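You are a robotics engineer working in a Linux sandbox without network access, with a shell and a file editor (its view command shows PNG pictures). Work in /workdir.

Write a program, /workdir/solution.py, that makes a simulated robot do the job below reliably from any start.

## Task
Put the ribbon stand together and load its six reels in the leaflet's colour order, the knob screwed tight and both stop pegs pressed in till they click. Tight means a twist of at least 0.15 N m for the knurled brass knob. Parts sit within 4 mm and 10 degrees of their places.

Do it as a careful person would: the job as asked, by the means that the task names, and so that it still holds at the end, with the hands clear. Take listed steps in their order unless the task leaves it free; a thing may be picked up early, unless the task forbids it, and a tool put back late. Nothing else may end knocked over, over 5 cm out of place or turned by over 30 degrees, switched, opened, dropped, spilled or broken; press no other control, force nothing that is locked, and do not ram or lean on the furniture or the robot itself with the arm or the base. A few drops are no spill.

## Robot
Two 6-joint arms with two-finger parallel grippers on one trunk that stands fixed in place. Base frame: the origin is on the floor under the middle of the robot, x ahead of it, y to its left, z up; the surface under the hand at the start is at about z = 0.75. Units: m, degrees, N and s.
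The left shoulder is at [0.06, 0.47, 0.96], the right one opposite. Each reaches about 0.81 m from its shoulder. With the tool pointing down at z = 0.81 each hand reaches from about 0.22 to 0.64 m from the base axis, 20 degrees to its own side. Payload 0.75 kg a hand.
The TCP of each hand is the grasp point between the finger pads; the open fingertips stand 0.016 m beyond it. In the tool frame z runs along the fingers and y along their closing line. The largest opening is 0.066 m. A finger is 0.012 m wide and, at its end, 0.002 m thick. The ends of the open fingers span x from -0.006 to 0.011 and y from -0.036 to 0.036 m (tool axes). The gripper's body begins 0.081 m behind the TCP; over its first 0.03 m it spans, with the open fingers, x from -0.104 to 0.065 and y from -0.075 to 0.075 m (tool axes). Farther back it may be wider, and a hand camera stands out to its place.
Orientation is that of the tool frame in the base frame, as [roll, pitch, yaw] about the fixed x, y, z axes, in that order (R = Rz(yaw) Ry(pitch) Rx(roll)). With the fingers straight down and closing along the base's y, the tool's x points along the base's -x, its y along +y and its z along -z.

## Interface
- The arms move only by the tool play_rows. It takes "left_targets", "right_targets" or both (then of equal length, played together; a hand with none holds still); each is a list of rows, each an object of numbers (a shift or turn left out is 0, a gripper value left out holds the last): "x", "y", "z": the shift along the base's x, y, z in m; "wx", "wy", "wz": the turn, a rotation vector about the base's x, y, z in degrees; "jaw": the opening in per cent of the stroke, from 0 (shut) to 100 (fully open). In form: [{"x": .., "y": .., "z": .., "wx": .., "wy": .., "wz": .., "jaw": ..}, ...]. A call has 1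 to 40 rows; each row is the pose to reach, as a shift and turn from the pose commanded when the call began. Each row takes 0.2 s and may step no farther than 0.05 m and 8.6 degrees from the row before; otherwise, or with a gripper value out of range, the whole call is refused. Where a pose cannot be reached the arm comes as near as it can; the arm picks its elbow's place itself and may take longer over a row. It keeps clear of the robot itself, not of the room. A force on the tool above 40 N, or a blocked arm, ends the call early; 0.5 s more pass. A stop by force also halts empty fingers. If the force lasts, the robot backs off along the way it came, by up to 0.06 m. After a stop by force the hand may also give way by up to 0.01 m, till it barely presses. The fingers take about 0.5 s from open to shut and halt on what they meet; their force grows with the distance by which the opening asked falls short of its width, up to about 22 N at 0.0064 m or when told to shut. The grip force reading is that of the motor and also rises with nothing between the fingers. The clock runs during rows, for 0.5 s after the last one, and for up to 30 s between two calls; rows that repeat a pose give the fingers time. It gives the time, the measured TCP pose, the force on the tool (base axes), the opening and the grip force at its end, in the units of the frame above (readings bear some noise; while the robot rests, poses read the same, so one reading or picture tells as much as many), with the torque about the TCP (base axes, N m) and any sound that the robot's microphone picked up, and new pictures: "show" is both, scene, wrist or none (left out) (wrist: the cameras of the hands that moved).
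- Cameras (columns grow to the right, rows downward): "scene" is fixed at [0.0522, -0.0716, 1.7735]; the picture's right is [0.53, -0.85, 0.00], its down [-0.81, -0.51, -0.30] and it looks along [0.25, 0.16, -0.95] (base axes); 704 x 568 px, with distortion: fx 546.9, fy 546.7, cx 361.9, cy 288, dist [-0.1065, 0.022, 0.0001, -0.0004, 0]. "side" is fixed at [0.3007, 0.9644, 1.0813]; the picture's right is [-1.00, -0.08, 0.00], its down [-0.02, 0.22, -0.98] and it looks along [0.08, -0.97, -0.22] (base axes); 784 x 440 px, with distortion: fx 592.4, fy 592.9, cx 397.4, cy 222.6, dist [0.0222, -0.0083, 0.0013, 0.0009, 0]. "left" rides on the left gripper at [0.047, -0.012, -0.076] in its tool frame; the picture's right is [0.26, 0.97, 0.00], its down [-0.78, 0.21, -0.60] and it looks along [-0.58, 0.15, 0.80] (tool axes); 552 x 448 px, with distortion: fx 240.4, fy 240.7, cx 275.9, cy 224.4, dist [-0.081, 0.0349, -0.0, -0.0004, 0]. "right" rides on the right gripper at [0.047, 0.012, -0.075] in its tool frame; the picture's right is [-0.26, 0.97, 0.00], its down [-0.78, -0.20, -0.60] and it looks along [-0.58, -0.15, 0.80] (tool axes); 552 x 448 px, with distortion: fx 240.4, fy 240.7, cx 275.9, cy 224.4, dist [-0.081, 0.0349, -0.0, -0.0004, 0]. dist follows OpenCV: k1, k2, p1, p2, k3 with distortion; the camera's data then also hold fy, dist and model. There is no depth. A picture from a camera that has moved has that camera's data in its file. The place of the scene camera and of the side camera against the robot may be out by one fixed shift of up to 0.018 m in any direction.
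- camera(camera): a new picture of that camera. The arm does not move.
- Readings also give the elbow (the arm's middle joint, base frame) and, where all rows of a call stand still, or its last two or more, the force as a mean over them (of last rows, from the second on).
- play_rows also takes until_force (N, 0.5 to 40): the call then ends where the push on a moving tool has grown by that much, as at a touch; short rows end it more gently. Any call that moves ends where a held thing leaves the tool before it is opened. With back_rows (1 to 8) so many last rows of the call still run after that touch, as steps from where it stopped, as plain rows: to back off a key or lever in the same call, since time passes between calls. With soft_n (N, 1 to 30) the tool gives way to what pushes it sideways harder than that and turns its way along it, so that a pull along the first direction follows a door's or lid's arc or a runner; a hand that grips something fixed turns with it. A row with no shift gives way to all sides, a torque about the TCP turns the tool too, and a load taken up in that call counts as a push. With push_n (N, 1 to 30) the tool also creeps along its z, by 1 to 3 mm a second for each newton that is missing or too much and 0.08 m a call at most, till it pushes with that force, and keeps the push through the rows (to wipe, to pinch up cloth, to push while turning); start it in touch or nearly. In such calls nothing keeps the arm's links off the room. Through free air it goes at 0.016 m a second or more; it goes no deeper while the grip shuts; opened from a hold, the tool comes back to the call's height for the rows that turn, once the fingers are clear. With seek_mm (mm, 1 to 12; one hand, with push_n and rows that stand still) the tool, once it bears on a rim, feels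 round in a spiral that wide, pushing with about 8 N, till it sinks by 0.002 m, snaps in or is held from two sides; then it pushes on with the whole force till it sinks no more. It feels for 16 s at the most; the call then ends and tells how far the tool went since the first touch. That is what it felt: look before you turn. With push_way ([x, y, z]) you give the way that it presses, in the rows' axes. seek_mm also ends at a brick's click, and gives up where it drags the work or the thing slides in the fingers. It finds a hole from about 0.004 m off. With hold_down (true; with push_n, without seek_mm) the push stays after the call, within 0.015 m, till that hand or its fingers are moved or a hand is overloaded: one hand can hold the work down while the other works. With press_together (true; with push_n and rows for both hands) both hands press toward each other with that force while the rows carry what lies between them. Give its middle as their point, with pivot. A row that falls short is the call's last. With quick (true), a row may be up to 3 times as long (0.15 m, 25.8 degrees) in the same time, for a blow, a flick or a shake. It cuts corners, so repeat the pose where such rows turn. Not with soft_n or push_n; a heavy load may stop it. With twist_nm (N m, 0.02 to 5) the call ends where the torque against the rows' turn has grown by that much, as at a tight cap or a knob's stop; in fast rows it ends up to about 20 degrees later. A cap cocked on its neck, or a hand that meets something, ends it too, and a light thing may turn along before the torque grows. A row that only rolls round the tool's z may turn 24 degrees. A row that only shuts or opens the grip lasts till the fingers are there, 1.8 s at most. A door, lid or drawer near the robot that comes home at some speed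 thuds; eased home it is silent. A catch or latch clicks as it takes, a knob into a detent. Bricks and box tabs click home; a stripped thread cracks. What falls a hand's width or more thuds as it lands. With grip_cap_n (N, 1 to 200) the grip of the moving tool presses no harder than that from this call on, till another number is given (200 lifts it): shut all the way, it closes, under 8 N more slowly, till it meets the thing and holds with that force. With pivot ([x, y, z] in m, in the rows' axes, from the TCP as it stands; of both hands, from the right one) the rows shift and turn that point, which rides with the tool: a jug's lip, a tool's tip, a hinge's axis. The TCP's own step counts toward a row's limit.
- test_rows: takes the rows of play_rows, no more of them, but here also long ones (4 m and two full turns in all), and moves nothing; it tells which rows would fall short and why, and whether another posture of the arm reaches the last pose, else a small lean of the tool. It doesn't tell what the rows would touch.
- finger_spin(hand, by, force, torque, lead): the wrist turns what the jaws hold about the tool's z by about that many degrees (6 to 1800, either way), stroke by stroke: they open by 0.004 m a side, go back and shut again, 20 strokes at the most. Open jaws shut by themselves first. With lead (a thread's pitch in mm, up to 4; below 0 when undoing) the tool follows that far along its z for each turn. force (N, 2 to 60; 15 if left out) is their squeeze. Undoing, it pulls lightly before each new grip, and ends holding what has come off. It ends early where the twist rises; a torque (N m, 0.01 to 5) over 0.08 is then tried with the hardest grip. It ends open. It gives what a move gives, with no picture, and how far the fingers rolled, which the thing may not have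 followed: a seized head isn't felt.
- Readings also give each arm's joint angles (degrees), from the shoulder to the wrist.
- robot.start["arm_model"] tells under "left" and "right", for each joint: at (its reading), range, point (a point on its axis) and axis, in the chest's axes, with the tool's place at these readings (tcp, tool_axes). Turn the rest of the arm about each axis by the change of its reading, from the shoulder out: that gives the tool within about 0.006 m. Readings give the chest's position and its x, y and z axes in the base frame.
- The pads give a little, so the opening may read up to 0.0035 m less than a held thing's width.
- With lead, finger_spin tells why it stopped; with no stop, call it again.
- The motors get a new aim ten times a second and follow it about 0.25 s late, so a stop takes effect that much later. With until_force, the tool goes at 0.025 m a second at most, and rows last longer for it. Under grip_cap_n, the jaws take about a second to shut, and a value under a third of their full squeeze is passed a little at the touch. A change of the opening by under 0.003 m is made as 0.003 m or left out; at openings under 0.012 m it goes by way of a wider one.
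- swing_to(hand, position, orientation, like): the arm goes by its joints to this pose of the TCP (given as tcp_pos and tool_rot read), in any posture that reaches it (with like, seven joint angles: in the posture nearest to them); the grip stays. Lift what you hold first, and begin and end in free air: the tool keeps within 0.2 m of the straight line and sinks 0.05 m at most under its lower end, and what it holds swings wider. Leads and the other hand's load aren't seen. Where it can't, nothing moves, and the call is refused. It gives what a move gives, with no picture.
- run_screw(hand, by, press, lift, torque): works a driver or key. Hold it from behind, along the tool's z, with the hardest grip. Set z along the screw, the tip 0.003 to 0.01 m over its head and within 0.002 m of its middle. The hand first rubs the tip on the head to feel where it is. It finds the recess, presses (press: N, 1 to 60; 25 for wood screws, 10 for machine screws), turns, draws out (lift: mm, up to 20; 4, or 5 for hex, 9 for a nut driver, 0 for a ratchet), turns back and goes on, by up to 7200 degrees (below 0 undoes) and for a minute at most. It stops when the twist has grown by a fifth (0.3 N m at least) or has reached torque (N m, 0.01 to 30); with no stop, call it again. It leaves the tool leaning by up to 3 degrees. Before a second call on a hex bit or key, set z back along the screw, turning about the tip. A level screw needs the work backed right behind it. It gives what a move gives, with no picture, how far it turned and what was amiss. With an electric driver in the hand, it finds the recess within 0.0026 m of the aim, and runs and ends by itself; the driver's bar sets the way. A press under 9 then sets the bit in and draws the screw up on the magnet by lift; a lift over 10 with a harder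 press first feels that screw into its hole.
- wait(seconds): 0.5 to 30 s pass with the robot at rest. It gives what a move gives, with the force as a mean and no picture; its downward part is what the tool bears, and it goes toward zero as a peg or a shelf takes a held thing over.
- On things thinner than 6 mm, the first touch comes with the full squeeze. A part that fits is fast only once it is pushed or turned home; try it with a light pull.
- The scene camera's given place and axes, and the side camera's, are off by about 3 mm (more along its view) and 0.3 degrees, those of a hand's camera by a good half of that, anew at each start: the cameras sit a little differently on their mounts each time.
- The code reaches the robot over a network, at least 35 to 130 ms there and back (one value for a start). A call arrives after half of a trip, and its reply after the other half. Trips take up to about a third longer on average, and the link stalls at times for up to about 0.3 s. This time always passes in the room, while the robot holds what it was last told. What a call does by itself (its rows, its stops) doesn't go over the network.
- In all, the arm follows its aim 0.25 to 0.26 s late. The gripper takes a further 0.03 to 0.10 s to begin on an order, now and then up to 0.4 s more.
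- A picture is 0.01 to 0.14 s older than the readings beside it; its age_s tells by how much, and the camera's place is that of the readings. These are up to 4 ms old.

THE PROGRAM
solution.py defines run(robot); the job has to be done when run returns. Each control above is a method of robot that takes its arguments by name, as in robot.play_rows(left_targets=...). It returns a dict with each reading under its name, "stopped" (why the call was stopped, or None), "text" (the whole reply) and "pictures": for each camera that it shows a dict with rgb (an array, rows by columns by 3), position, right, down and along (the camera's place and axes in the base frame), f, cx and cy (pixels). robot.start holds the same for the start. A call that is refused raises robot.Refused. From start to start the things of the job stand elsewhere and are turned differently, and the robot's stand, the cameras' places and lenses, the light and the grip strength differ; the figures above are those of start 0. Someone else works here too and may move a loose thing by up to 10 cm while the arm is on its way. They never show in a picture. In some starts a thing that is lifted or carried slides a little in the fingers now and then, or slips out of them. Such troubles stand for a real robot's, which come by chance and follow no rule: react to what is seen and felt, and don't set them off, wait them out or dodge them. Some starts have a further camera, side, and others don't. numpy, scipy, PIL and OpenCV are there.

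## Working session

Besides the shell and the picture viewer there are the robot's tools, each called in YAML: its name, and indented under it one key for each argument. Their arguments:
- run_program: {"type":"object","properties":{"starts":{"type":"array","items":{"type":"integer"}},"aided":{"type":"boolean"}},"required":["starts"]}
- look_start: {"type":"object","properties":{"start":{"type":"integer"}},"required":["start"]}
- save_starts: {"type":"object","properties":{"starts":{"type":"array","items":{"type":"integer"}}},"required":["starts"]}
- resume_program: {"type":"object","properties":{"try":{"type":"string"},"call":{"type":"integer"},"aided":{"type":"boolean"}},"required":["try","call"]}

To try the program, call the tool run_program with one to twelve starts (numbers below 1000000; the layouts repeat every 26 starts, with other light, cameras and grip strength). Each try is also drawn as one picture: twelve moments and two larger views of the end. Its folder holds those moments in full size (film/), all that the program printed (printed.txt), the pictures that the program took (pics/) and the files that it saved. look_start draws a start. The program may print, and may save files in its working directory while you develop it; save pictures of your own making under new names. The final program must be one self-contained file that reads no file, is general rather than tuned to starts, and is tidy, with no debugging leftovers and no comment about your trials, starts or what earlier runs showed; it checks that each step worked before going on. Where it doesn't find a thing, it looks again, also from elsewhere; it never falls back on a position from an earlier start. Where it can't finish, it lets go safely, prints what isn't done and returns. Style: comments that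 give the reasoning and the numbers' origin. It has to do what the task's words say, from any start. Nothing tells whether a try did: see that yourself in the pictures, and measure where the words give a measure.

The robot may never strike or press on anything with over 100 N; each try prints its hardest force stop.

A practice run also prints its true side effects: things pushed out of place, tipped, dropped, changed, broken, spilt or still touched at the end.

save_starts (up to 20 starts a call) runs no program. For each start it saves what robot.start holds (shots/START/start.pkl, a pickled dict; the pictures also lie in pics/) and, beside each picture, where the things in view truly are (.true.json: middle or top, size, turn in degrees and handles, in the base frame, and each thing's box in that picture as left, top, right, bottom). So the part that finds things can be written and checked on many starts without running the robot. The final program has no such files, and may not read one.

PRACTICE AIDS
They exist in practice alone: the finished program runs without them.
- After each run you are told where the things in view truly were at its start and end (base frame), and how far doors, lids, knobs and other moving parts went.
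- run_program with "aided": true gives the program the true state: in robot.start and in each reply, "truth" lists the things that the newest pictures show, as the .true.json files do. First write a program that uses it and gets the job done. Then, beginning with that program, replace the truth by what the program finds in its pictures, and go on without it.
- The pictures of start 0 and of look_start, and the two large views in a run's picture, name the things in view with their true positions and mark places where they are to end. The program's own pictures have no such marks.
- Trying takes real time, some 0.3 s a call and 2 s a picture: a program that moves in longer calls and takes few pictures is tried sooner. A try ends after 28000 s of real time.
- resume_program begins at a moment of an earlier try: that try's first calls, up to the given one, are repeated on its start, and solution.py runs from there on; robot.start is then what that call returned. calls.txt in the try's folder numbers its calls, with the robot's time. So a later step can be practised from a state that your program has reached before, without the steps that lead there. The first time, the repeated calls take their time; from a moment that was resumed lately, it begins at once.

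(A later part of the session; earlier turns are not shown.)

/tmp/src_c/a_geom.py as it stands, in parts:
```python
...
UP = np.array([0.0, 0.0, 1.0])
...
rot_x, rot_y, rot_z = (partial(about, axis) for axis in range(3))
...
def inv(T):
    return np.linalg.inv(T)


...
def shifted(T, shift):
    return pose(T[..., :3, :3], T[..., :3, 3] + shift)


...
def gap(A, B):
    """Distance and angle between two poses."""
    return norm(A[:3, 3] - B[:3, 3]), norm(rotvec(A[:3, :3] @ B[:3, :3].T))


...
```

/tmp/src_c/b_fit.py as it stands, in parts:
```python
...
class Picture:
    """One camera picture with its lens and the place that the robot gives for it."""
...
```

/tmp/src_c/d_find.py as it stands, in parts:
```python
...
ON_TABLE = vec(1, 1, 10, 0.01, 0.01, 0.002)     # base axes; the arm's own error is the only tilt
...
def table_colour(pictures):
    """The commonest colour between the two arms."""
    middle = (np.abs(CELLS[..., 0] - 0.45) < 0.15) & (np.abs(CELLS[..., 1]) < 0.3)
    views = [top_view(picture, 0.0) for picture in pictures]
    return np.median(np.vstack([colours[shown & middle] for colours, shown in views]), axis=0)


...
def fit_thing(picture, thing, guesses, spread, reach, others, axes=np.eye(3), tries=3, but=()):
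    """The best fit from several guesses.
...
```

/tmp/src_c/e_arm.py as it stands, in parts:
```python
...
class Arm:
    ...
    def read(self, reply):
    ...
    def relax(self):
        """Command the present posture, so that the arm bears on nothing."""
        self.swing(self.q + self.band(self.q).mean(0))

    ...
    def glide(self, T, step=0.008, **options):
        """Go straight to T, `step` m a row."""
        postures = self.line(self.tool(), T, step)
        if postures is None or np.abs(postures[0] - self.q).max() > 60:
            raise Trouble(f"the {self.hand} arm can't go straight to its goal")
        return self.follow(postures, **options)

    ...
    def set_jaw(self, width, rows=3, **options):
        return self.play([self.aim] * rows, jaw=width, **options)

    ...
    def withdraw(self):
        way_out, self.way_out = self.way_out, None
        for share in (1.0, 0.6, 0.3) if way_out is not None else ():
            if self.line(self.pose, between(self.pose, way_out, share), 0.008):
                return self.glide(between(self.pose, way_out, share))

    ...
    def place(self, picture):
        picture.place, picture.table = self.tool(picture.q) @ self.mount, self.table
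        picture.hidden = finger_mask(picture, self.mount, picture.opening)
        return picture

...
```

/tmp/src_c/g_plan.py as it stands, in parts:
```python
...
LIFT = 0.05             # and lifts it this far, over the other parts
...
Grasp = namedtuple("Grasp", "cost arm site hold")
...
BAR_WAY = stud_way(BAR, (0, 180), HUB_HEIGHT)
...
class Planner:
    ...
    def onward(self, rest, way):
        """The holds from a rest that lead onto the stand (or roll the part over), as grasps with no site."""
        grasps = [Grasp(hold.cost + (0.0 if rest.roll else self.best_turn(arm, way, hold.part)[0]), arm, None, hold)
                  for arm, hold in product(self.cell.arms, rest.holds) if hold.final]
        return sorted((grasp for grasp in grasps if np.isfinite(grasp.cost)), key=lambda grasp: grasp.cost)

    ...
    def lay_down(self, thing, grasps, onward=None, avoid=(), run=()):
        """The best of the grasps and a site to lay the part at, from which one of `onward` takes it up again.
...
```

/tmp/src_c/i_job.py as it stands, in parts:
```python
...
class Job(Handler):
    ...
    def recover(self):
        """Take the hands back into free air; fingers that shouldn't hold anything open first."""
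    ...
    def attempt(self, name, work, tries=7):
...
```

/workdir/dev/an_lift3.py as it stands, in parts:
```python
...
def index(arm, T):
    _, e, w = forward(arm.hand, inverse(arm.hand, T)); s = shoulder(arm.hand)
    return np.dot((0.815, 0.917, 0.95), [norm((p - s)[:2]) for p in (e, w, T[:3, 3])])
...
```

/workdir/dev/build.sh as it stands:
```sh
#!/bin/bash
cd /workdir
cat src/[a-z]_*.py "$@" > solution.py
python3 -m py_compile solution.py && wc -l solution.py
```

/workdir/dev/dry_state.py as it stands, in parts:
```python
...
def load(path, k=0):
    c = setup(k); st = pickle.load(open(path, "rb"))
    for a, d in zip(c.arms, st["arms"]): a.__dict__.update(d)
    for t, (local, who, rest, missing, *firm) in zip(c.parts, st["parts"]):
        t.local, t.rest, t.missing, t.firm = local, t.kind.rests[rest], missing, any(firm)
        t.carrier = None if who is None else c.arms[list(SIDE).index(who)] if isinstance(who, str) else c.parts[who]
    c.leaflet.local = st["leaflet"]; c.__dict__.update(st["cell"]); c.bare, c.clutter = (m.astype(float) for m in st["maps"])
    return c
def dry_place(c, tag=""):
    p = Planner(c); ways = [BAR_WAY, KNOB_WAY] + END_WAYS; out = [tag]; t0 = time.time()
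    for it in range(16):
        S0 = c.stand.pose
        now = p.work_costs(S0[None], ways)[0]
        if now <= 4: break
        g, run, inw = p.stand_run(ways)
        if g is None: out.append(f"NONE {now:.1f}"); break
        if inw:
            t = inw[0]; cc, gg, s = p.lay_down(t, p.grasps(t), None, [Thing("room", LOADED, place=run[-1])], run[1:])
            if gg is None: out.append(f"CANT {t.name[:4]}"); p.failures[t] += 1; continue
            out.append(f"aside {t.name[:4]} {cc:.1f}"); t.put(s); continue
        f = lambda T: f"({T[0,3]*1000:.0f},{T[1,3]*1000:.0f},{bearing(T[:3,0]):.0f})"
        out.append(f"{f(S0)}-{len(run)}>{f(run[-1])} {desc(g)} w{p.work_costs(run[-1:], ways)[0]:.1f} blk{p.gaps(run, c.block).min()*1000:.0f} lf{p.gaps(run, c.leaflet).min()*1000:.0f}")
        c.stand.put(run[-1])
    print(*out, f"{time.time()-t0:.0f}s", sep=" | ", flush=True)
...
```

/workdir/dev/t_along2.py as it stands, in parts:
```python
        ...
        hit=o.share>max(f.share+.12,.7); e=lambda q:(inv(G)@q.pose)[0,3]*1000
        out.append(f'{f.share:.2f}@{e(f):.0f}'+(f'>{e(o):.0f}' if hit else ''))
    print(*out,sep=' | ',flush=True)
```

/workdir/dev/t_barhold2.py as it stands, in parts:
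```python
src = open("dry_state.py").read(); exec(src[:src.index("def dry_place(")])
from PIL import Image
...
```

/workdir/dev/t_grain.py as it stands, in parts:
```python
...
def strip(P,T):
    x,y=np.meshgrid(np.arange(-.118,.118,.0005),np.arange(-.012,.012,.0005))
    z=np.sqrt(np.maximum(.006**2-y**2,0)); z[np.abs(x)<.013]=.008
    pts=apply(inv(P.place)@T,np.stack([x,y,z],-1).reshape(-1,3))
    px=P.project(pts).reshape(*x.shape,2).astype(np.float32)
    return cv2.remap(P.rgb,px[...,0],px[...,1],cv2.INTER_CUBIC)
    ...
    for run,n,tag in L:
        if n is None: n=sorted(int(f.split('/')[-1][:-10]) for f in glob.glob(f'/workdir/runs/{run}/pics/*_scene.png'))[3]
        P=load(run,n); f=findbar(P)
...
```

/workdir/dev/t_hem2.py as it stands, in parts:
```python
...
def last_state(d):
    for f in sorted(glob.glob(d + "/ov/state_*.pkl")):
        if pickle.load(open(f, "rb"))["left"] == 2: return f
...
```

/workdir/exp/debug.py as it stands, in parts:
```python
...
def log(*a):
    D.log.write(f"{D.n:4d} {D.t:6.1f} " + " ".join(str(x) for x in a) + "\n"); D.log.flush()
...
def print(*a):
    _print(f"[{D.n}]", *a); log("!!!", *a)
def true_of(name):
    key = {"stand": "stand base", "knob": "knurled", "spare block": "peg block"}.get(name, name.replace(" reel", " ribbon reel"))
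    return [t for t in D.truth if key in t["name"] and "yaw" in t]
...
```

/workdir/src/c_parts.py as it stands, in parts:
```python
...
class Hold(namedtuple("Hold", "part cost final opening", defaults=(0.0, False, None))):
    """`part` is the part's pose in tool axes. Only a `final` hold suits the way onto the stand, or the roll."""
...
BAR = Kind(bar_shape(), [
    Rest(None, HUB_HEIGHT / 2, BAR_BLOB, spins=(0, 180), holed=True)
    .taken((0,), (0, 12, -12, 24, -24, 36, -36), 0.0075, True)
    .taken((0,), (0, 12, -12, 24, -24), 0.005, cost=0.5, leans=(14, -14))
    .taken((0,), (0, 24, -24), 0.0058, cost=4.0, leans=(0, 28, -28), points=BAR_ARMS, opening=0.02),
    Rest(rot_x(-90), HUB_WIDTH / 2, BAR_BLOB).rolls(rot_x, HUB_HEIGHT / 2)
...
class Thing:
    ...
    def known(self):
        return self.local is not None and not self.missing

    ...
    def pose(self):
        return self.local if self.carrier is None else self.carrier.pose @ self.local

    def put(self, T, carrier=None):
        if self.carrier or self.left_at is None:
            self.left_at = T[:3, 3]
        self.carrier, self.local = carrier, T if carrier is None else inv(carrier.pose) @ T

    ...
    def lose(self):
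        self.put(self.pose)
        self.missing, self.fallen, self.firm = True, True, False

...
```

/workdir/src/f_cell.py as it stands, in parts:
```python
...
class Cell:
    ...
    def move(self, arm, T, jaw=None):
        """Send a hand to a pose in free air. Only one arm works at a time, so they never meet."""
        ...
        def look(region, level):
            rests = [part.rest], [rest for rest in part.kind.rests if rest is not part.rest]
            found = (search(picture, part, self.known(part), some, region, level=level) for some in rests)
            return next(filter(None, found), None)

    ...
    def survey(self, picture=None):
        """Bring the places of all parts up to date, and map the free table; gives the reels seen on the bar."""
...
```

```bash
cd /workdir; for d in runs/0[4-7]*; do grep -H "is not where it was\|does not lie as" $d/printed.txt; done | sed 's/.*the \(.*\) is not where.*/\1/' | sort | uniq -c; grep -H "stand is not where" runs/0[4-7]*/printed.txt | cut -c1-120; python3 - <<'E'
import glob,re
# jumps of the true stand between consecutive log mentions that no SLIDE explains
for f in sorted(glob.glob('/workdir/runs/0[4-7]*/log.txt')):
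    for l in open(f):
        if ' survey [' in l and 'stand off' in l: print(f.split('/')[-2], l.strip()[:120])
        if 'find stand True' in l and float(l.split()[1])>110: print(f.split('/')[-2], l.strip()[:120])
E
cat > exp/tip.py <<'E'


# ======================= development only: tip the bar, or shift the belief about it =======================
def tip_trial(job, sign, angle, height):
    c = job.cell; bar = c.bar; arm = bar.carrier
    _, _, site = job.planner.lay_down(bar, [Grasp(0.0, arm, None, Hold(bar.local))], job.planner.onward(bar.rest, BAR_WAY))
    tool = lambda a, up: shifted(site @ pose(rot_x(a)), up * UP) @ inv(bar.local)
    c.move(arm, tool(0, LIFT)); arm.way_out = arm.pose
    arm.glide(tool(sign * angle, 0.04)); arm.glide(tool(sign * angle, height)); arm.relax()
    arm.set_jaw(0.05); bar.lose(); at = bar.left_at
    arm.withdraw(); c.survey()
    t = true_of("cross bar")[0]
    print("TIPPED", sign, angle, height, "true tilt", t["tilt"], "moved across", round(float((t["centre"] - at) @ site[:3, 1] * 1000), 1), "seen", bar.known and round(float((bar.pose[:3, 3] - at) @ site[:3, 1] * 1000), 1), "rest", BAR.rests.index(bar.rest))
def tip_run(robot):
    job = Job(Cell(robot)); c = job.cell
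    job.attempt("cal", c.calibrate)
    def fetch(tag):
        job.attempt("fetch", lambda: (c.survey(), job.fetch(c.bar, BAR_WAY)))
        arm = c.bar.carrier; arm.look(); print("HELD", tag, "true tilt", true_of("cross bar")[0]["tilt"], "miss", ((c.bar.pose[:3, 3] - true_of("cross bar")[0]["centre"]) * 1000).round())
    k = int(abs(robot.start["left_tcp_pos"][0]) * 1e4)
    c.survey(); shift = (0.035, -0.06, 0.1, -0.035)[k % 4]; c.bar.put(c.bar.pose @ pose(None, (shift, 0, 0)))
    job.attempt("fetch", lambda: job.fetch(c.bar, BAR_WAY)); c.bar.carrier.look()
    print("SHIFT", shift, "miss", ((c.bar.pose[:3, 3] - true_of("cross bar")[0]["centre"]) * 1000).round())
    for sign, angle, height in ((1, 45, 0.02), (-1, 45, 0.02), (1, 35, 0.035), (-1, 35, 0.035)):
        try: tip_trial(job, sign, angle, height)
        except Trouble as e: print("tip:", e); job.recover()
        fetch(sign)
_run = tip_run
E
dev/build.sh exp/debug.py exp/tip.py; cat src/z_main.py
```

```text
      6 blue reel
      5 cross bar
      4 green reel
      4 knob
      1 pink reel
      2 purple reel
     13 stand
     16 stop peg
      4 yellow reel
runs/042_start54/printed.txt:[112] cross bar: the stand is not where it was
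runs/043_start61/printed.txt:[64] cross bar: the stand is not where it was
runs/043_start66/printed.txt:[90] cross bar: the stand is not where it was
runs/043_start67/printed.txt:[58] cross bar: the stand is not where it was
runs/045_start77/printed.txt:[33] cross bar: the stand is not where it was
runs/053_start218/printed.txt:[32] cross bar: the stand is not where it was
runs/056_start305/printed.txt:cross bar: the stand is not where it was
runs/056_start309/printed.txt:knob: the stand is not where it was
runs/069_start249/printed.txt:[525] blue reel: the stand is not where it was
runs/069_start249/printed.txt:[547] blue reel: the stand is not where it was
runs/069_start251/printed.txt:[577] purple reel: the stand is not where it was
runs/072_start339/printed.txt:cross bar: the stand is not where it was
runs/072_start339/printed.txt:cross bar: the stand is not where it was
042_start53 3    6.6 survey ['stand off 21', 'purple reel off 21', 'blue reel off 21', 'green reel off 21', 'yellow reel off 21', 'p
042_start54 3    8.4 survey ['stand off 12', 'purple reel off 13', 'blue reel off 12', 'stop peg off 15']
042_start54 117  251.4     find stand True [515.9  40.5 748.9] 0 pic 117
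042_start60 3    8.3 survey ['stand off 16', 'purple reel off 15', 'blue reel off 15', 'green reel off 15', 'yellow reel off 15', 'p
042_start65 3    8.2 survey ['stand off 15', 'purple reel off 14', 'blue reel off 14', 'green reel off 14', 'yellow reel off 14', 'p
043_start56 76  189.0     find stand True [314.   52.  750.1] 0 pic 76
043_start61 3    7.6 survey ['stand off 14', 'purple reel off 13', 'blue reel off 14', 'yellow reel off 15', 'pink reel off 12', 're
043_start61 69  169.6     find stand True [444.1  16.8 749.6] 0 pic 69
043_start61 662 1032.1     find stand True [444.6  81.4 750.2] 0 pic 662
043_start63 3    8.4 survey ['stand off 15', 'purple reel off 14', 'blue reel off 12', 'green reel off 14', 'yellow reel off 14', 'p
043_start66 3    8.6 survey ['stand off 12', 'purple reel off 13', 'blue reel off 13', 'green reel off 13', 'yellow reel off 14', 'p
043_start67 64  167.3     find stand True [527.8 -63.2 748.5] 0 pic 64
043_start67 366  618.5     find stand True [432.8 -82.  748.5] 0 pic 366
043_start68 3    8.0 survey ['stand off 13', 'purple reel off 13', 'blue reel off 13', 'red reel off 12', 'cross bar off 13', 'stop 
043_start69 3    7.8 survey ['stand off 14', 'purple reel off 14', 'blue reel off 13', 'yellow reel off 14', 'pink reel off 13', 're
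043_start79 3    8.8 survey ['stand off 13', 'blue reel off 12', 'green reel off 13', 'pink reel off 13', 'red reel off 12', 'cross 
045_start57 3    8.3 survey ['stand off 13', 'green reel off 14', 'yellow reel off 12', 'pink reel off 14', 'red reel off 14', 'cros
045_start57 28   68.2 survey ['stand off 59']
045_start57 28   68.2 survey ['stand off 59']
045_start72 77  192.6     find stand True [344.6 351.7 744.3] 0 pic 77
045_start73 28   66.5 survey ['stand off 98']
045_start73 28   66.5 survey ['stand off 99']
045_start74 3    7.8 survey ['stand off 14', 'blue reel off 12', 'green reel off 15', 'yellow reel off 13', 'pink reel off 15', 'red
045_start76 3    8.4 survey ['stand off 16', 'purple reel off 17', 'blue reel off 18', 'green reel off 18', 'yellow reel off 17', 'p
045_start77 39  127.1     find stand True [467.1  67.8 749.4] 0 pic 39
045_start79 3    8.9 survey ['stand off 13', 'blue reel off 12', 'green reel off 13', 'pink reel off 13', 'red reel off 12', 'cross 
046_start101 3    8.4 survey ['stand off 19', 'purple reel off 17', 'blue reel off 18', 'green reel off 17', 'yellow reel off 17', 'p
046_start83 3    8.3 survey ['stand off 15', 'purple reel off 14', 'blue reel off 13', 'green reel off 16', 'yellow reel off 12', 'p
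053_start208 3    8.4 survey ['stand off 16', 'purple reel off 15', 'blue reel off 15', 'green reel off 17', 'yellow reel off 15', 'p
053_start209 3    8.2 survey ['stand off 12', 'stop peg off 14']
053_start218 37  131.6     find stand True [583.6 214.9 749.9] 0 pic 37
053_start220 3    8.2 survey ['stand off 15', 'purple reel off 15', 'blue reel off 15', 'green reel off 16', 'yellow reel off 15', 'p
053_start226 3    7.2 survey ['stand off 18', 'purple reel off 16', 'blue reel off 17', 'green reel off 16', 'yellow reel off 17', 'p
055_start236 3    8.2 survey ['stand off 13', 'red reel off 12', 'stop peg off 13']
055_start240 3    8.8 survey ['stand off 16', 'purple reel off 16', 'blue reel off 17', 'green reel off 16', 'yellow reel off 16', 'p
055_start242 3    8.4 survey ['stand off 15', 'purple reel off 14', 'blue reel off 13', 'green reel off 14', 'yellow reel off 15', 'p
055_start245 3    8.0 survey ['stand off 16', 'purple reel off 18', 'blue reel off 18', 'green reel off 13', 'yellow reel off 16', 'p
055_start249 3    7.8 survey ['stand off 15', 'purple reel off 16', 'blue reel off 15', 'green reel off 15', 'yellow reel off 15', 'p
055_start250 3    7.9 survey ['stand off 17', 'purple reel off 18', 'blue reel off 17', 'green reel off 19', 'yellow reel off 19', 'p
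055_start251 3    8.1 survey ['stand off 15', 'purple reel off 14', 'blue reel off 14', 'green reel off 16', 'yellow reel off 14', 'p
055_start253 3    8.2 survey ['stand off 13', 'purple reel off 13', 'blue reel off 13', 'green reel off 15', 'yellow reel off 13', 'p
055_start257 3    8.7 survey ['stand off 19', 'purple reel off 17', 'blue reel off 17', 'green reel off 18', 'yellow reel off 17', 'p
057_start300 3    8.8 survey ['stand off 25', 'purple reel off 25', 'blue reel off 26', 'green reel off 24', 'yellow reel off 27', 'p
057_start309 3    8.3 survey ['stand off 29', 'purple reel off 26', 'blue reel off 25', 'green reel off 25', 'yellow reel off 26', 'p
057_start309 28   68.2 survey ['stand off 94']
057_start309 28   68.2 survey ['stand off 94']
058_start283 3    8.5 survey ['stand off 17', 'purple reel off 17', 'blue reel off 17', 'green reel off 17', 'yellow reel off 17', 'p
058_start284 3    8.2 survey ['stand off 14', 'purple reel off 15', 'blue reel off 13', 'green reel off 15', 'yellow reel off 14', 'p
058_start300 3    8.8 survey ['stand off 25', 'purple reel off 25', 'blue reel off 26', 'green reel off 24', 'yellow reel off 27', 'p
058_start309 3    8.3 survey ['stand off 29', 'purple reel off 26', 'blue reel off 25', 'green reel off 25', 'yellow reel off 26', 'p
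058_start309 28   69.0 survey ['stand off 89']
058_start309 28   69.0 survey ['stand off 89']
067_start325 3    7.8 survey ['stand off 17', 'purple reel off 17', 'blue reel off 19', 'green reel off 16', 'yellow reel off 18', 'p
069_start208 3    8.4 survey ['stand off 16', 'purple reel off 15', 'blue reel off 15', 'green reel off 17', 'yellow reel off 15', 'p
069_start226 3    7.2 survey ['stand off 18', 'purple reel off 16', 'blue reel off 17', 'green reel off 16', 'yellow reel off 17', 'p
069_start249 3    7.8 survey ['stand off 15', 'purple reel off 16', 'blue reel off 15', 'green reel off 15', 'yellow reel off 15', 'p
069_start249 530  841.0     find stand True [429.3 -89.9 749.2] 0 pic 530
069_start251 3    8.2 survey ['stand off 15', 'purple reel off 14', 'blue reel off 14', 'green reel off 16', 'yellow reel off 14', 'p
069_start251 582  932.7     find stand True [ 432.1 -102.   749.6] 0 pic 582
2974 solution.py
def run(robot):
    job, steps = Job(Cell(robot)), None
    try:
        job.attempt("finding the arms' errors", job.cell.calibrate, 3)
        job.attempt("reading the leaflet", job.cell.require, 2)
        steps = job.steps()
        while steps:
            job.attempt(steps[0].name, partial(job.do, steps))
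            steps.pop(0)
    except Trouble as trouble:
        print(trouble)
    with suppress(Trouble):
        job.finish()
    if steps == []:
        print("Done: the stand is together, loaded and pegged.")
    else:
        print("Not done:", ", ".join(step.name for step in steps) if steps else "all of the job")
```

run_program:
  starts: [346,336,209,215]
  aided: true

```text
start 346: the program ran to its end; ended at 410 s after 239 calls; force stops 0; side effects: reel bar is still touched; picture: runs/075_start346/film.png
truly, at the start (base frame, m): ribbon stand base middle [0.444, 0.084, 0.82], turned -91.0 degrees; cross bar middle [0.227, 0.115, 0.758], turned 76.0 degrees; purple ribbon reel middle [0.333, 0.281, 0.762], turned -75.0 degrees; blue ribbon reel middle [0.4, 0.386, 0.762], turned 177.0 degrees; green ribbon reel middle [0.445, -0.083, 0.762], turned 47.0 degrees; yellow ribbon reel middle [0.46, 0.262, 0.762], turned 150.0 degrees; pink ribbon reel middle [0.233, -0.082, 0.762], turned 92.0 degrees; red ribbon reel middle [0.332, -0.139, 0.762], turned -53.0 degrees; knurled brass knob middle [0.32, 0.103, 0.758], turned -50.0 degrees; stop peg middle [0.44, -0.153, 0.756], turned 44.0 degrees; stop peg middle [0.353, 0.039, 0.756], turned 163.0 degrees; peg block middle [0.3, 0.025, 0.758], turned -90.0 degrees; spacer strip middle [0.32, -0.35, 0.754], turned -88.0 degrees; purple album page middle [0.495, -0.34, 0.77], turned -89.0 degrees; ribbon stand leaflet middle [0.638, 0.102, 0.883], turned -89.0 degrees; spacer strip middle [0.32, -0.403, 0.754], turned -91.0 degrees
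truly, at the end (base frame, m): ribbon stand base middle [0.444, 0.084, 0.82], turned -91.0 degrees; cross bar middle [0.584, 0.434, 0.808], turned -177.0 degrees; purple ribbon reel middle [0.333, 0.281, 0.762], turned -75.0 degrees; blue ribbon reel middle [0.4, 0.386, 0.762], turned 177.0 degrees; green ribbon reel middle [0.445, -0.083, 0.762], turned 47.0 degrees; yellow ribbon reel middle [0.46, 0.262, 0.762], turned 150.0 degrees; pink ribbon reel middle [0.233, -0.082, 0.762], turned 92.0 degrees; red ribbon reel middle [0.332, -0.139, 0.762], turned -53.0 degrees; knurled brass knob middle [0.32, 0.103, 0.758], turned -50.0 degrees; stop peg middle [0.44, -0.153, 0.756], turned 44.0 degrees; stop peg middle [0.353, 0.039, 0.756], turned 163.0 degrees; teal t-shirt middle [0.363, 0.552, 0.772], its own corners (two of the hem, then the upper outer ends) [[0.311, 0.545, 0.755], [0.33, 0.553, 0.752], [0.4, 0.495, 0.751], [0.278, 0.63, 0.751]], the middle of its top edge [0.41, 0.596, 0.752], 23% lying open; album back board middle [0.32, -0.65, 0.788], turned -90.0 degrees; ribbon stand leaflet middle [0.646, 0.088, 0.883], turned -91.0 degrees; spacer strip middle [0.32, -0.509, 0.754], turned -92.0 degrees; spacer strip middle [0.32, -0.456, 0.754], turned -89.0 degrees
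[73] SHIFT -0.035 miss [10. -5.  1.]
[81] TIPPED 1 45 0.02 true tilt 90 moved across 31.3 seen 28.7 rest 0
[119] HELD 1 true tilt 0 miss [ 9. -6.  2.]
[127] TIPPED -1 45 0.02 true tilt 0 moved across 1.0 seen -3.2 rest 0
[143] HELD -1 true tilt 0 miss [10. -6.  1.]
[151] TIPPED 1 35 0.035 true tilt 0 moved across 12.8 seen 9.0 rest 0
[167] HELD 1 true tilt 0 miss [10. -5.  1.]
[175] TIPPED -1 35 0.035 true tilt 90 moved across -22.3 seen -26.0 rest 0
[238] HELD -1 true tilt 1 miss [ 9. -5.  2.]
calls 238 t 410 cpu 91

start 336: the program ran to its end; ended at 361 s after 198 calls; force stops 0; side effects: reel bar is still touched; picture: runs/075_start336/film.png
truly, at the start (base frame, m): ribbon stand base middle [0.498, 0.205, 0.82], turned 81.0 degrees; cross bar middle [0.264, 0.002, 0.758], turned -93.0 degrees; purple ribbon reel middle [0.366, 0.127, 0.762], turned -116.0 degrees; blue ribbon reel middle [0.56, 0.431, 0.762], turned -168.0 degrees; green ribbon reel middle [0.366, -0.107, 0.762], turned 96.0 degrees; yellow ribbon reel middle [0.329, 0.359, 0.762], turned 79.0 degrees; pink ribbon reel middle [0.545, -0.023, 0.762], turned -25.0 degrees; red ribbon reel middle [0.528, -0.123, 0.762], turned 174.0 degrees; knurled brass knob middle [0.413, 0.062, 0.758], turned -6.0 degrees; stop peg middle [0.47, 0.021, 0.756], turned 102.0 degrees; stop peg middle [0.438, -0.095, 0.756], turned 15.0 degrees; peg block middle [0.35, 0.025, 0.758], turned -90.0 degrees; spacer strip middle [0.37, -0.35, 0.754], turned -88.0 degrees; ribbon stand leaflet middle [0.705, 0.154, 0.883], turned -89.0 degrees; spacer strip middle [0.37, -0.403, 0.754], turned -91.0 degrees; purple album page middle [0.545, -0.34, 0.77], turned -89.0 degrees
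truly, at the end (base frame, m): ribbon stand base middle [0.498, 0.205, 0.82], turned 81.0 degrees; cross bar middle [0.284, 0.176, 0.808], turned -120.0 degrees; purple ribbon reel middle [0.369, 0.125, 0.762], turned -114.0 degrees; blue ribbon reel middle [0.56, 0.431, 0.762], turned -168.0 degrees; green ribbon reel middle [0.366, -0.107, 0.762], turned 96.0 degrees; yellow ribbon reel middle [0.329, 0.359, 0.762], turned 79.0 degrees; pink ribbon reel middle [0.545, -0.023, 0.762], turned -25.0 degrees; red ribbon reel middle [0.528, -0.123, 0.762], turned 174.0 degrees; knurled brass knob middle [0.413, 0.062, 0.758], turned -6.0 degrees; stop peg middle [0.47, 0.021, 0.756], turned 102.0 degrees; stop peg middle [0.438, -0.095, 0.756], turned 15.0 degrees; peg block middle [0.35, 0.025, 0.758], turned -90.0 degrees; album back board middle [0.37, -0.65, 0.788], turned -90.0 degrees; spacer strip middle [0.37, -0.509, 0.754], turned -92.0 degrees; spacer strip middle [0.37, -0.456, 0.754], turned -89.0 degrees; spacer strip middle [0.37, -0.403, 0.754], turned -91.0 degrees
[49] SHIFT -0.06 miss [-1.  2.  4.]
[58] TIPPED 1 45 0.02 true tilt 180 moved across 52.0 seen 49.3 rest 0
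[96] HELD 1 true tilt 179 miss [-2.  3.  2.]
[105] TIPPED -1 45 0.02 true tilt 180 moved across -2.7 seen -5.2 rest 0
[122] HELD -1 true tilt 180 miss [-2.  2.  2.]
[131] TIPPED 1 35 0.035 true tilt 0 moved across 56.6 seen 54.4 rest 0
[171] HELD 1 true tilt 0 miss [-2.  2.  2.]
[180] TIPPED -1 35 0.035 true tilt 0 moved across -8.5 seen -10.9 rest 0
[197] HELD -1 true tilt 0 miss [-1.  2.  2.]
calls 197 t 361 cpu 87

start 209: the program ran to its end; ended at 146 s after 53 calls; force stops 0; side effects: none; picture: runs/075_start209/film.png
truly, at the start (base frame, m): ribbon stand base middle [0.582, -0.017, 0.82], turned -179.0 degrees; cross bar middle [0.365, 0.001, 0.758], turned -96.0 degrees; purple ribbon reel middle [0.516, 0.188, 0.762], turned -119.0 degrees; blue ribbon reel middle [0.457, 0.092, 0.762], turned 121.0 degrees; green ribbon reel middle [0.436, -0.115, 0.762], turned 6.0 degrees; yellow ribbon reel middle [0.661, 0.303, 0.762], turned 151.0 degrees; pink ribbon reel middle [0.496, -0.229, 0.762], turned -49.0 degrees; red ribbon reel middle [0.643, -0.157, 0.762], turned 50.0 degrees; knurled brass knob middle [0.53, -0.11, 0.758], turned -127.0 degrees; stop peg middle [0.559, -0.178, 0.756], turned -102.0 degrees; stop peg middle [0.552, 0.086, 0.756], turned -34.0 degrees; peg block middle [0.45, -0.025, 0.758], turned -90.0 degrees; spacer strip middle [0.47, -0.4, 0.754], turned -88.0 degrees
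truly, at the end (base frame, m): ribbon stand base middle [0.582, -0.017, 0.82], turned -179.0 degrees; cross bar middle [0.365, 0.001, 0.758], turned -96.0 degrees; purple ribbon reel middle [0.516, 0.188, 0.762], turned -119.0 degrees; blue ribbon reel middle [0.457, 0.092, 0.762], turned 121.0 degrees; green ribbon reel middle [0.409, -0.195, 0.762], turned 36.0 degrees; yellow ribbon reel middle [0.661, 0.303, 0.762], turned 151.0 degrees; pink ribbon reel middle [0.496, -0.229, 0.762], turned -49.0 degrees; red ribbon reel middle [0.643, -0.157, 0.762], turned 50.0 degrees; knurled brass knob middle [0.53, -0.11, 0.758], turned -127.0 degrees; stop peg middle [0.559, -0.178, 0.756], turned -102.0 degrees; stop peg middle [0.552, 0.086, 0.756], turned -34.0 degrees; spacer strip middle [0.47, -0.559, 0.754], turned -92.0 degrees; spacer strip middle [0.47, -0.506, 0.754], turned -89.0 degrees; teal t-shirt middle [0.513, 0.502, 0.772], its own corners (two of the hem, then the upper outer ends) [[0.461, 0.495, 0.755], [0.48, 0.503, 0.752], [0.55, 0.445, 0.751], [0.428, 0.58, 0.751]], the middle of its top edge [0.56, 0.546, 0.752], 23% lying open; album back board middle [0.47, -0.7, 0.788], turned -90.0 degrees; spacer strip middle [0.47, -0.453, 0.754], turned -91.0 degrees
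[52] fetch: no hand can get at the cross bar
[52] fetch: no hand can get at the cross bar
[52] fetch: no hand can get at the cross bar
[52] fetch: no hand can get at the cross bar
[52] fetch: no hand can get at the cross bar
[52] fetch: no hand can get at the cross bar
[52] fetch: no hand can get at the cross bar
Traceback (most recent call last):
  File "solution.py", line 2931, in run
    if robot.start.get("t", 1) == 0: return _run(robot)
                                            ~~~~^^^^^^^
  File "solution.py", line 2968, in tip_run
    job.attempt("fetch", lambda: job.fetch(c.bar, BAR_WAY)); c.bar.carrier.look()
    ~~~~~~~~~~~^^^^^^^^^^^^^^^^^^^^^^^^^^^^^^^^^^^^^^^^^^^^
  File "solution.py", line 2747, in attempt
    raise Trouble(f"gave up at: {name}")
<run_path>.Trouble: gave up at: fetch

calls 52 t 137 cpu 72

start 215: the program ran to its end; ended at 370 s after 193 calls; force stops 0; side effects: reel bar is still touched; picture: runs/075_start215/film.png
truly, at the start (base frame, m): ribbon stand base middle [0.474, 0.039, 0.82], turned -70.0 degrees; cross bar middle [0.299, 0.047, 0.758], turned 95.0 degrees; purple ribbon reel middle [0.416, 0.213, 0.762], turned -171.0 degrees; blue ribbon reel middle [0.497, 0.212, 0.762], turned -17.0 degrees; green ribbon reel middle [0.327, -0.241, 0.762], turned -96.0 degrees; yellow ribbon reel middle [0.281, 0.287, 0.762], turned -21.0 degrees; pink ribbon reel middle [0.504, -0.165, 0.762], turned 94.0 degrees; red ribbon reel middle [0.518, -0.262, 0.762], turned 40.0 degrees; knurled brass knob middle [0.405, -0.197, 0.758], turned 39.0 degrees; stop peg middle [0.261, -0.155, 0.756], turned -142.0 degrees; stop peg middle [0.242, 0.023, 0.756], turned 30.0 degrees; peg block middle [0.35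, -0.075, 0.758], turned -90.0 degrees; spacer strip middle [0.37, -0.45, 0.754], turned -88.0 degrees; ribbon stand leaflet middle [0.681, -0.079, 0.883], turned -87.0 degrees; purple album page middle [0.545, -0.44, 0.77], turned -89.0 degrees; spacer strip middle [0.37, -0.503, 0.754], turned -91.0 degrees
truly, at the end (base frame, m): ribbon stand base middle [0.474, 0.039, 0.82], turned -70.0 degrees; cross bar middle [0.566, 0.349, 0.806], turned -150.0 degrees; purple ribbon reel middle [0.416, 0.213, 0.762], turned -171.0 degrees; blue ribbon reel middle [0.497, 0.212, 0.762], turned -17.0 degrees; green ribbon reel middle [0.327, -0.241, 0.762], turned -96.0 degrees; yellow ribbon reel middle [0.281, 0.287, 0.762], turned -21.0 degrees; pink ribbon reel middle [0.504, -0.165, 0.762], turned 94.0 degrees; red ribbon reel middle [0.518, -0.262, 0.762], turned 40.0 degrees; knurled brass knob middle [0.405, -0.197, 0.758], turned 39.0 degrees; stop peg middle [0.261, -0.155, 0.756], turned -142.0 degrees; stop peg middle [0.242, 0.023, 0.756], turned 30.0 degrees; teal t-shirt middle [0.412, 0.452, 0.772], its own corners (two of the hem, then the upper outer ends) [[0.361, 0.445, 0.755], [0.38, 0.453, 0.752], [0.45, 0.395, 0.751], [0.328, 0.53, 0.751]], the middle of its top edge [0.46, 0.496, 0.752], 23% lying open; spacer strip middle [0.37, -0.556, 0.754], turned -89.0 degrees; spacer strip middle [0.37, -0.609, 0.754], turned -92.0 degrees; spacer strip middle [0.37, -0.503, 0.754], turned -91.0 degrees; spacer strip middle [0.37, -0.45, 0.754], turned -88.0 degrees
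[49] SHIFT 0.035 miss [2. 2. 1.]
[51] tip: the left arm can't go straight to its goal
[57] HELD 1 true tilt 14 miss [-3. -1.  3.]
[66] TIPPED -1 45 0.02 true tilt 0 moved across -9.6 seen -7.3 rest 0
[81] HELD -1 true tilt 0 miss [-1.  3.  1.]
[89] TIPPED 1 35 0.035 true tilt 0 moved across 6.2 seen 8.4 rest 0
[103] HELD 1 true tilt 1 miss [-1.  3.  1.]
[112] TIPPED -1 35 0.035 true tilt 90 moved across -30.3 seen -27.7 rest 0
[192] HELD -1 true tilt 0 miss [-1.  2.  1.]
calls 192 t 370 cpu 82
```

```bash
cd /workdir/dev; cat > t_along3.py <<'E'
src = open("dry_state.py").read(); exec(src[:src.index("def dry_place(")])
from PIL import Image
import glob,re
def pic(f,c):
    d=json.load(open(f[:-3]+'json')); d['rgb']=np.array(Image.open(f).convert('RGB'))
    P=Picture(d); P.place=P.place@c.scene_error; P.table=table_colour([P]); return P
runs=sorted(glob.glob('/workdir/runs/069_*')+glob.glob('/workdir/runs/053_*'))[int(sys.argv[1])::2][:9]
for run in runs:
    sts=sorted(glob.glob(run+'/ov/state_*.pkl')); scs=sorted(glob.glob(run+'/pics/*_scene.png'))
    if len(sts)<3 or not scs: continue
    c=load(sts[0]); P=pic(scs[2],c)
    for part in (c.stand,c.bar):
        T=part.pose; out=[]
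        for x in (0,-.06,-.04,-.025,-.015,.015,.025,.04,.06):
            part.put(T@pose(None,(x,0,0))); f=fit_thing(P,part,[part.pose],ON_TABLE,0.0,c.known(part))
            miss=f.share<.6 or gap(f.pose,part.pose)[0]>.008
            out.append(f'{f.share:.2f}'+('m' if miss else ' '))
        part.put(T); print(run[-12:],part.name[:5],*out,flush=True)
E
(python3 t_along3.py 0 > /tmp/a0.txt & python3 t_along3.py 1 > /tmp/a1.txt; wait); cat /tmp/a0.txt /tmp/a1.txt | sort -k2,2 -s; grep -h "fit measure_reels stand" ../runs/069*/log.txt | sed 's/.*share \([0-9.]*\) .*/\1/' | sort -n | awk '{a[NR]=$1} END{print NR, a[1], a[int(NR*.05)], a[int(NR*.25)], a[int(NR/2)]}'
```

```text
053_start208 cross 0.97  0.41m 0.46m 0.58m 0.65  0.60  0.53m 0.46m 0.48m
053_start211 cross 0.99  0.42m 0.45m 0.48m 0.65  0.63  0.49m 0.46m 0.38m
053_start215 cross 0.99  0.37m 0.44m 0.50m 0.71  0.65  0.49m 0.43m 0.37m
053_start220 cross 0.98  0.36m 0.43m 0.48m 0.72  0.60m 0.49m 0.43m 0.37m
053_start226 cross 1.00  0.38m 0.47m 0.49m 0.64  0.62  0.48m 0.43m 0.38m
053_start232 cross 0.95  0.39m 0.46m 0.49m 0.67  0.60  0.51m 0.47m 0.41m
069_start208 cross 0.97  0.41m 0.45m 0.57m 0.65  0.61  0.53m 0.47m 0.47m
069_start213 cross 0.99  0.39m 0.44m 0.51m 0.63  0.61  0.49m 0.46m 0.39m
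069_start218 cross 0.99  0.41m 0.45m 0.51m 0.64  0.63  0.51m 0.46m 0.39m
053_start209 cross 0.98  0.40m 0.47m 0.50m 0.62  0.63  0.49m 0.44m 0.40m
053_start213 cross 0.99  0.39m 0.44m 0.51m 0.62  0.61  0.53m 0.46m 0.38m
053_start218 cross 0.99  0.41m 0.48m 0.51m 0.64  0.63  0.50m 0.46m 0.39m
053_start222 cross 0.96  0.40m 0.44m 0.49m 0.74  0.63  0.49m 0.47m 0.39m
053_start231 cross 1.00  0.41m 0.45m 0.48m 0.64  0.62  0.50m 0.46m 0.40m
053_start233 cross 0.96  0.41m 0.47m 0.49m 0.62  0.61  0.50m 0.44m 0.40m
069_start209 cross 0.98  0.39m 0.47m 0.50m 0.62  0.62  0.49m 0.44m 0.40m
069_start215 cross 0.99  0.37m 0.44m 0.50m 0.72  0.64  0.49m 0.44m 0.37m
069_start226 cross 1.00  0.39m 0.47m 0.49m 0.65  0.63  0.48m 0.42m 0.36m
053_start208 stand 0.94  0.52m 0.46m 0.50m 0.58m 0.57m 0.49m 0.47m 0.42m
053_start211 stand 0.95  0.43m 0.45m 0.50m 0.56m 0.51m 0.48m 0.45m 0.43m
053_start215 stand 0.89  0.42m 0.45m 0.54m 0.61  0.58m 0.53m 0.47m 0.43m
053_start220 stand 0.95  0.42m 0.49m 0.55m 0.59m 0.60  0.59m 0.50m 0.44m
053_start226 stand 0.96  0.39m 0.47m 0.52m 0.60m 0.58m 0.54m 0.51m 0.47m
053_start232 stand 0.97  0.46m 0.51m 0.59m 0.63  0.62  0.58m 0.50m 0.42m
069_start208 stand 0.94  0.51m 0.46m 0.50m 0.58m 0.57m 0.49m 0.47m 0.42m
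069_start213 stand 0.83  0.36m 0.42m 0.51m 0.56m 0.50m 0.50m 0.44m 0.38m
069_start218 stand 0.95  0.41m 0.48m 0.50m 0.58m 0.50m 0.47m 0.45m 0.40m
053_start209 stand 0.97  0.55m 0.55m 0.58m 0.65  0.69  0.63  0.50m 0.45m
053_start213 stand 0.83  0.36m 0.42m 0.52m 0.56m 0.49m 0.52m 0.43m 0.38m
053_start218 stand 0.95  0.42m 0.48m 0.50m 0.56m 0.50m 0.48m 0.44m 0.40m
053_start222 stand 0.99  0.43m 0.53m 0.56m 0.64  0.59m 0.60  0.51m 0.44m
053_start231 stand 0.84  0.41m 0.44m 0.55m 0.52m 0.53m 0.50m 0.43m 0.42m
053_start233 stand 0.94  0.42m 0.45m 0.52m 0.54m 0.58m 0.55m 0.48m 0.44m
069_start209 stand 0.97  0.55m 0.55m 0.59m 0.65  0.69  0.63  0.51m 0.45m
069_start215 stand 0.90  0.42m 0.45m 0.53m 0.61  0.58m 0.53m 0.48m 0.43m
069_start226 stand 0.96  0.39m 0.47m 0.53m 0.60m 0.59m 0.55m 0.51m 0.46m
132 0.76 0.78 0.82 0.87
```

```bash
cd /workdir; dev/build.sh; awk 'length>120{print FILENAME": "FNR}' solution.py; diff /tmp/final_c.py solution.py; python3 -m pyflakes solution.py 2>/dev/null | head; cp solution.py /tmp/final_d.py; rm -rf /tmp/src_d; cp -r src /tmp/src_d
```

```text
2798 solution.py
792a793
>         self.left_at = None     # where it was first seen, or where it last left a hand
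805a807,808
>         if self.carrier or self.left_at is None:
>             self.left_at = T[:3, 3]
807a811,818
>     def lay(self, rest, T):
>         """It has been seen lying on this rest."""
>         tipped, self.rest, self.missing = rest.roll and rest is not self.rest, rest, False
>         self.put(self.levelled(T))
>         # Pegs click only into the bar's top, which looks like its underside. It faces the way that the bar has tipped.
>         if tipped and self.kind is BAR and (self.pose[:3, 3] - self.left_at) @ self.pose[:3, 2] < 0:
>             self.put(turned(self.pose, rot_z(180)))
> 
809c820,821
<         self.carrier, self.local, self.missing, self.fallen, self.firm = None, self.pose, True, True, False
---
>         self.put(self.pose)
>         self.missing, self.fallen, self.firm = True, True, False
1597,1598c1609
<             part.rest, part.missing = fit.rest, False
<             part.put(part.levelled(fit.pose))
---
>             part.lay(fit.rest, fit.pose)
1757a1769,1770
>         if part.kind is BAR:
>             self.check_along(picture, part, fit)
1770a1784,1792
>     def check_along(self, picture, part, fit):
>         """A long part that was moved along itself, by up to 10 cm, still shows most of its edges at the old place."""
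>         if fit.share < 0.88:
>             guesses = part.pose @ pose(None, np.outer(np.linspace(-0.1, 0.1, 9), (1, 0, 0)))
>             other = fit_thing(picture, part, guesses, ON_TABLE, 0.02, self.known(part))
>             if other.share > max(fit.share + 0.12, 0.7):
>                 part.put(part.levelled(other.pose))
>                 raise Moved(f"the {part.name} has moved")
> 
1782,1783c1804,1805
<                 best, part.rest = merit(rest, other), rest
<                 part.put(part.levelled(other.pose))
---
>                 best = merit(rest, other)
>                 part.lay(rest, other.pose)
```

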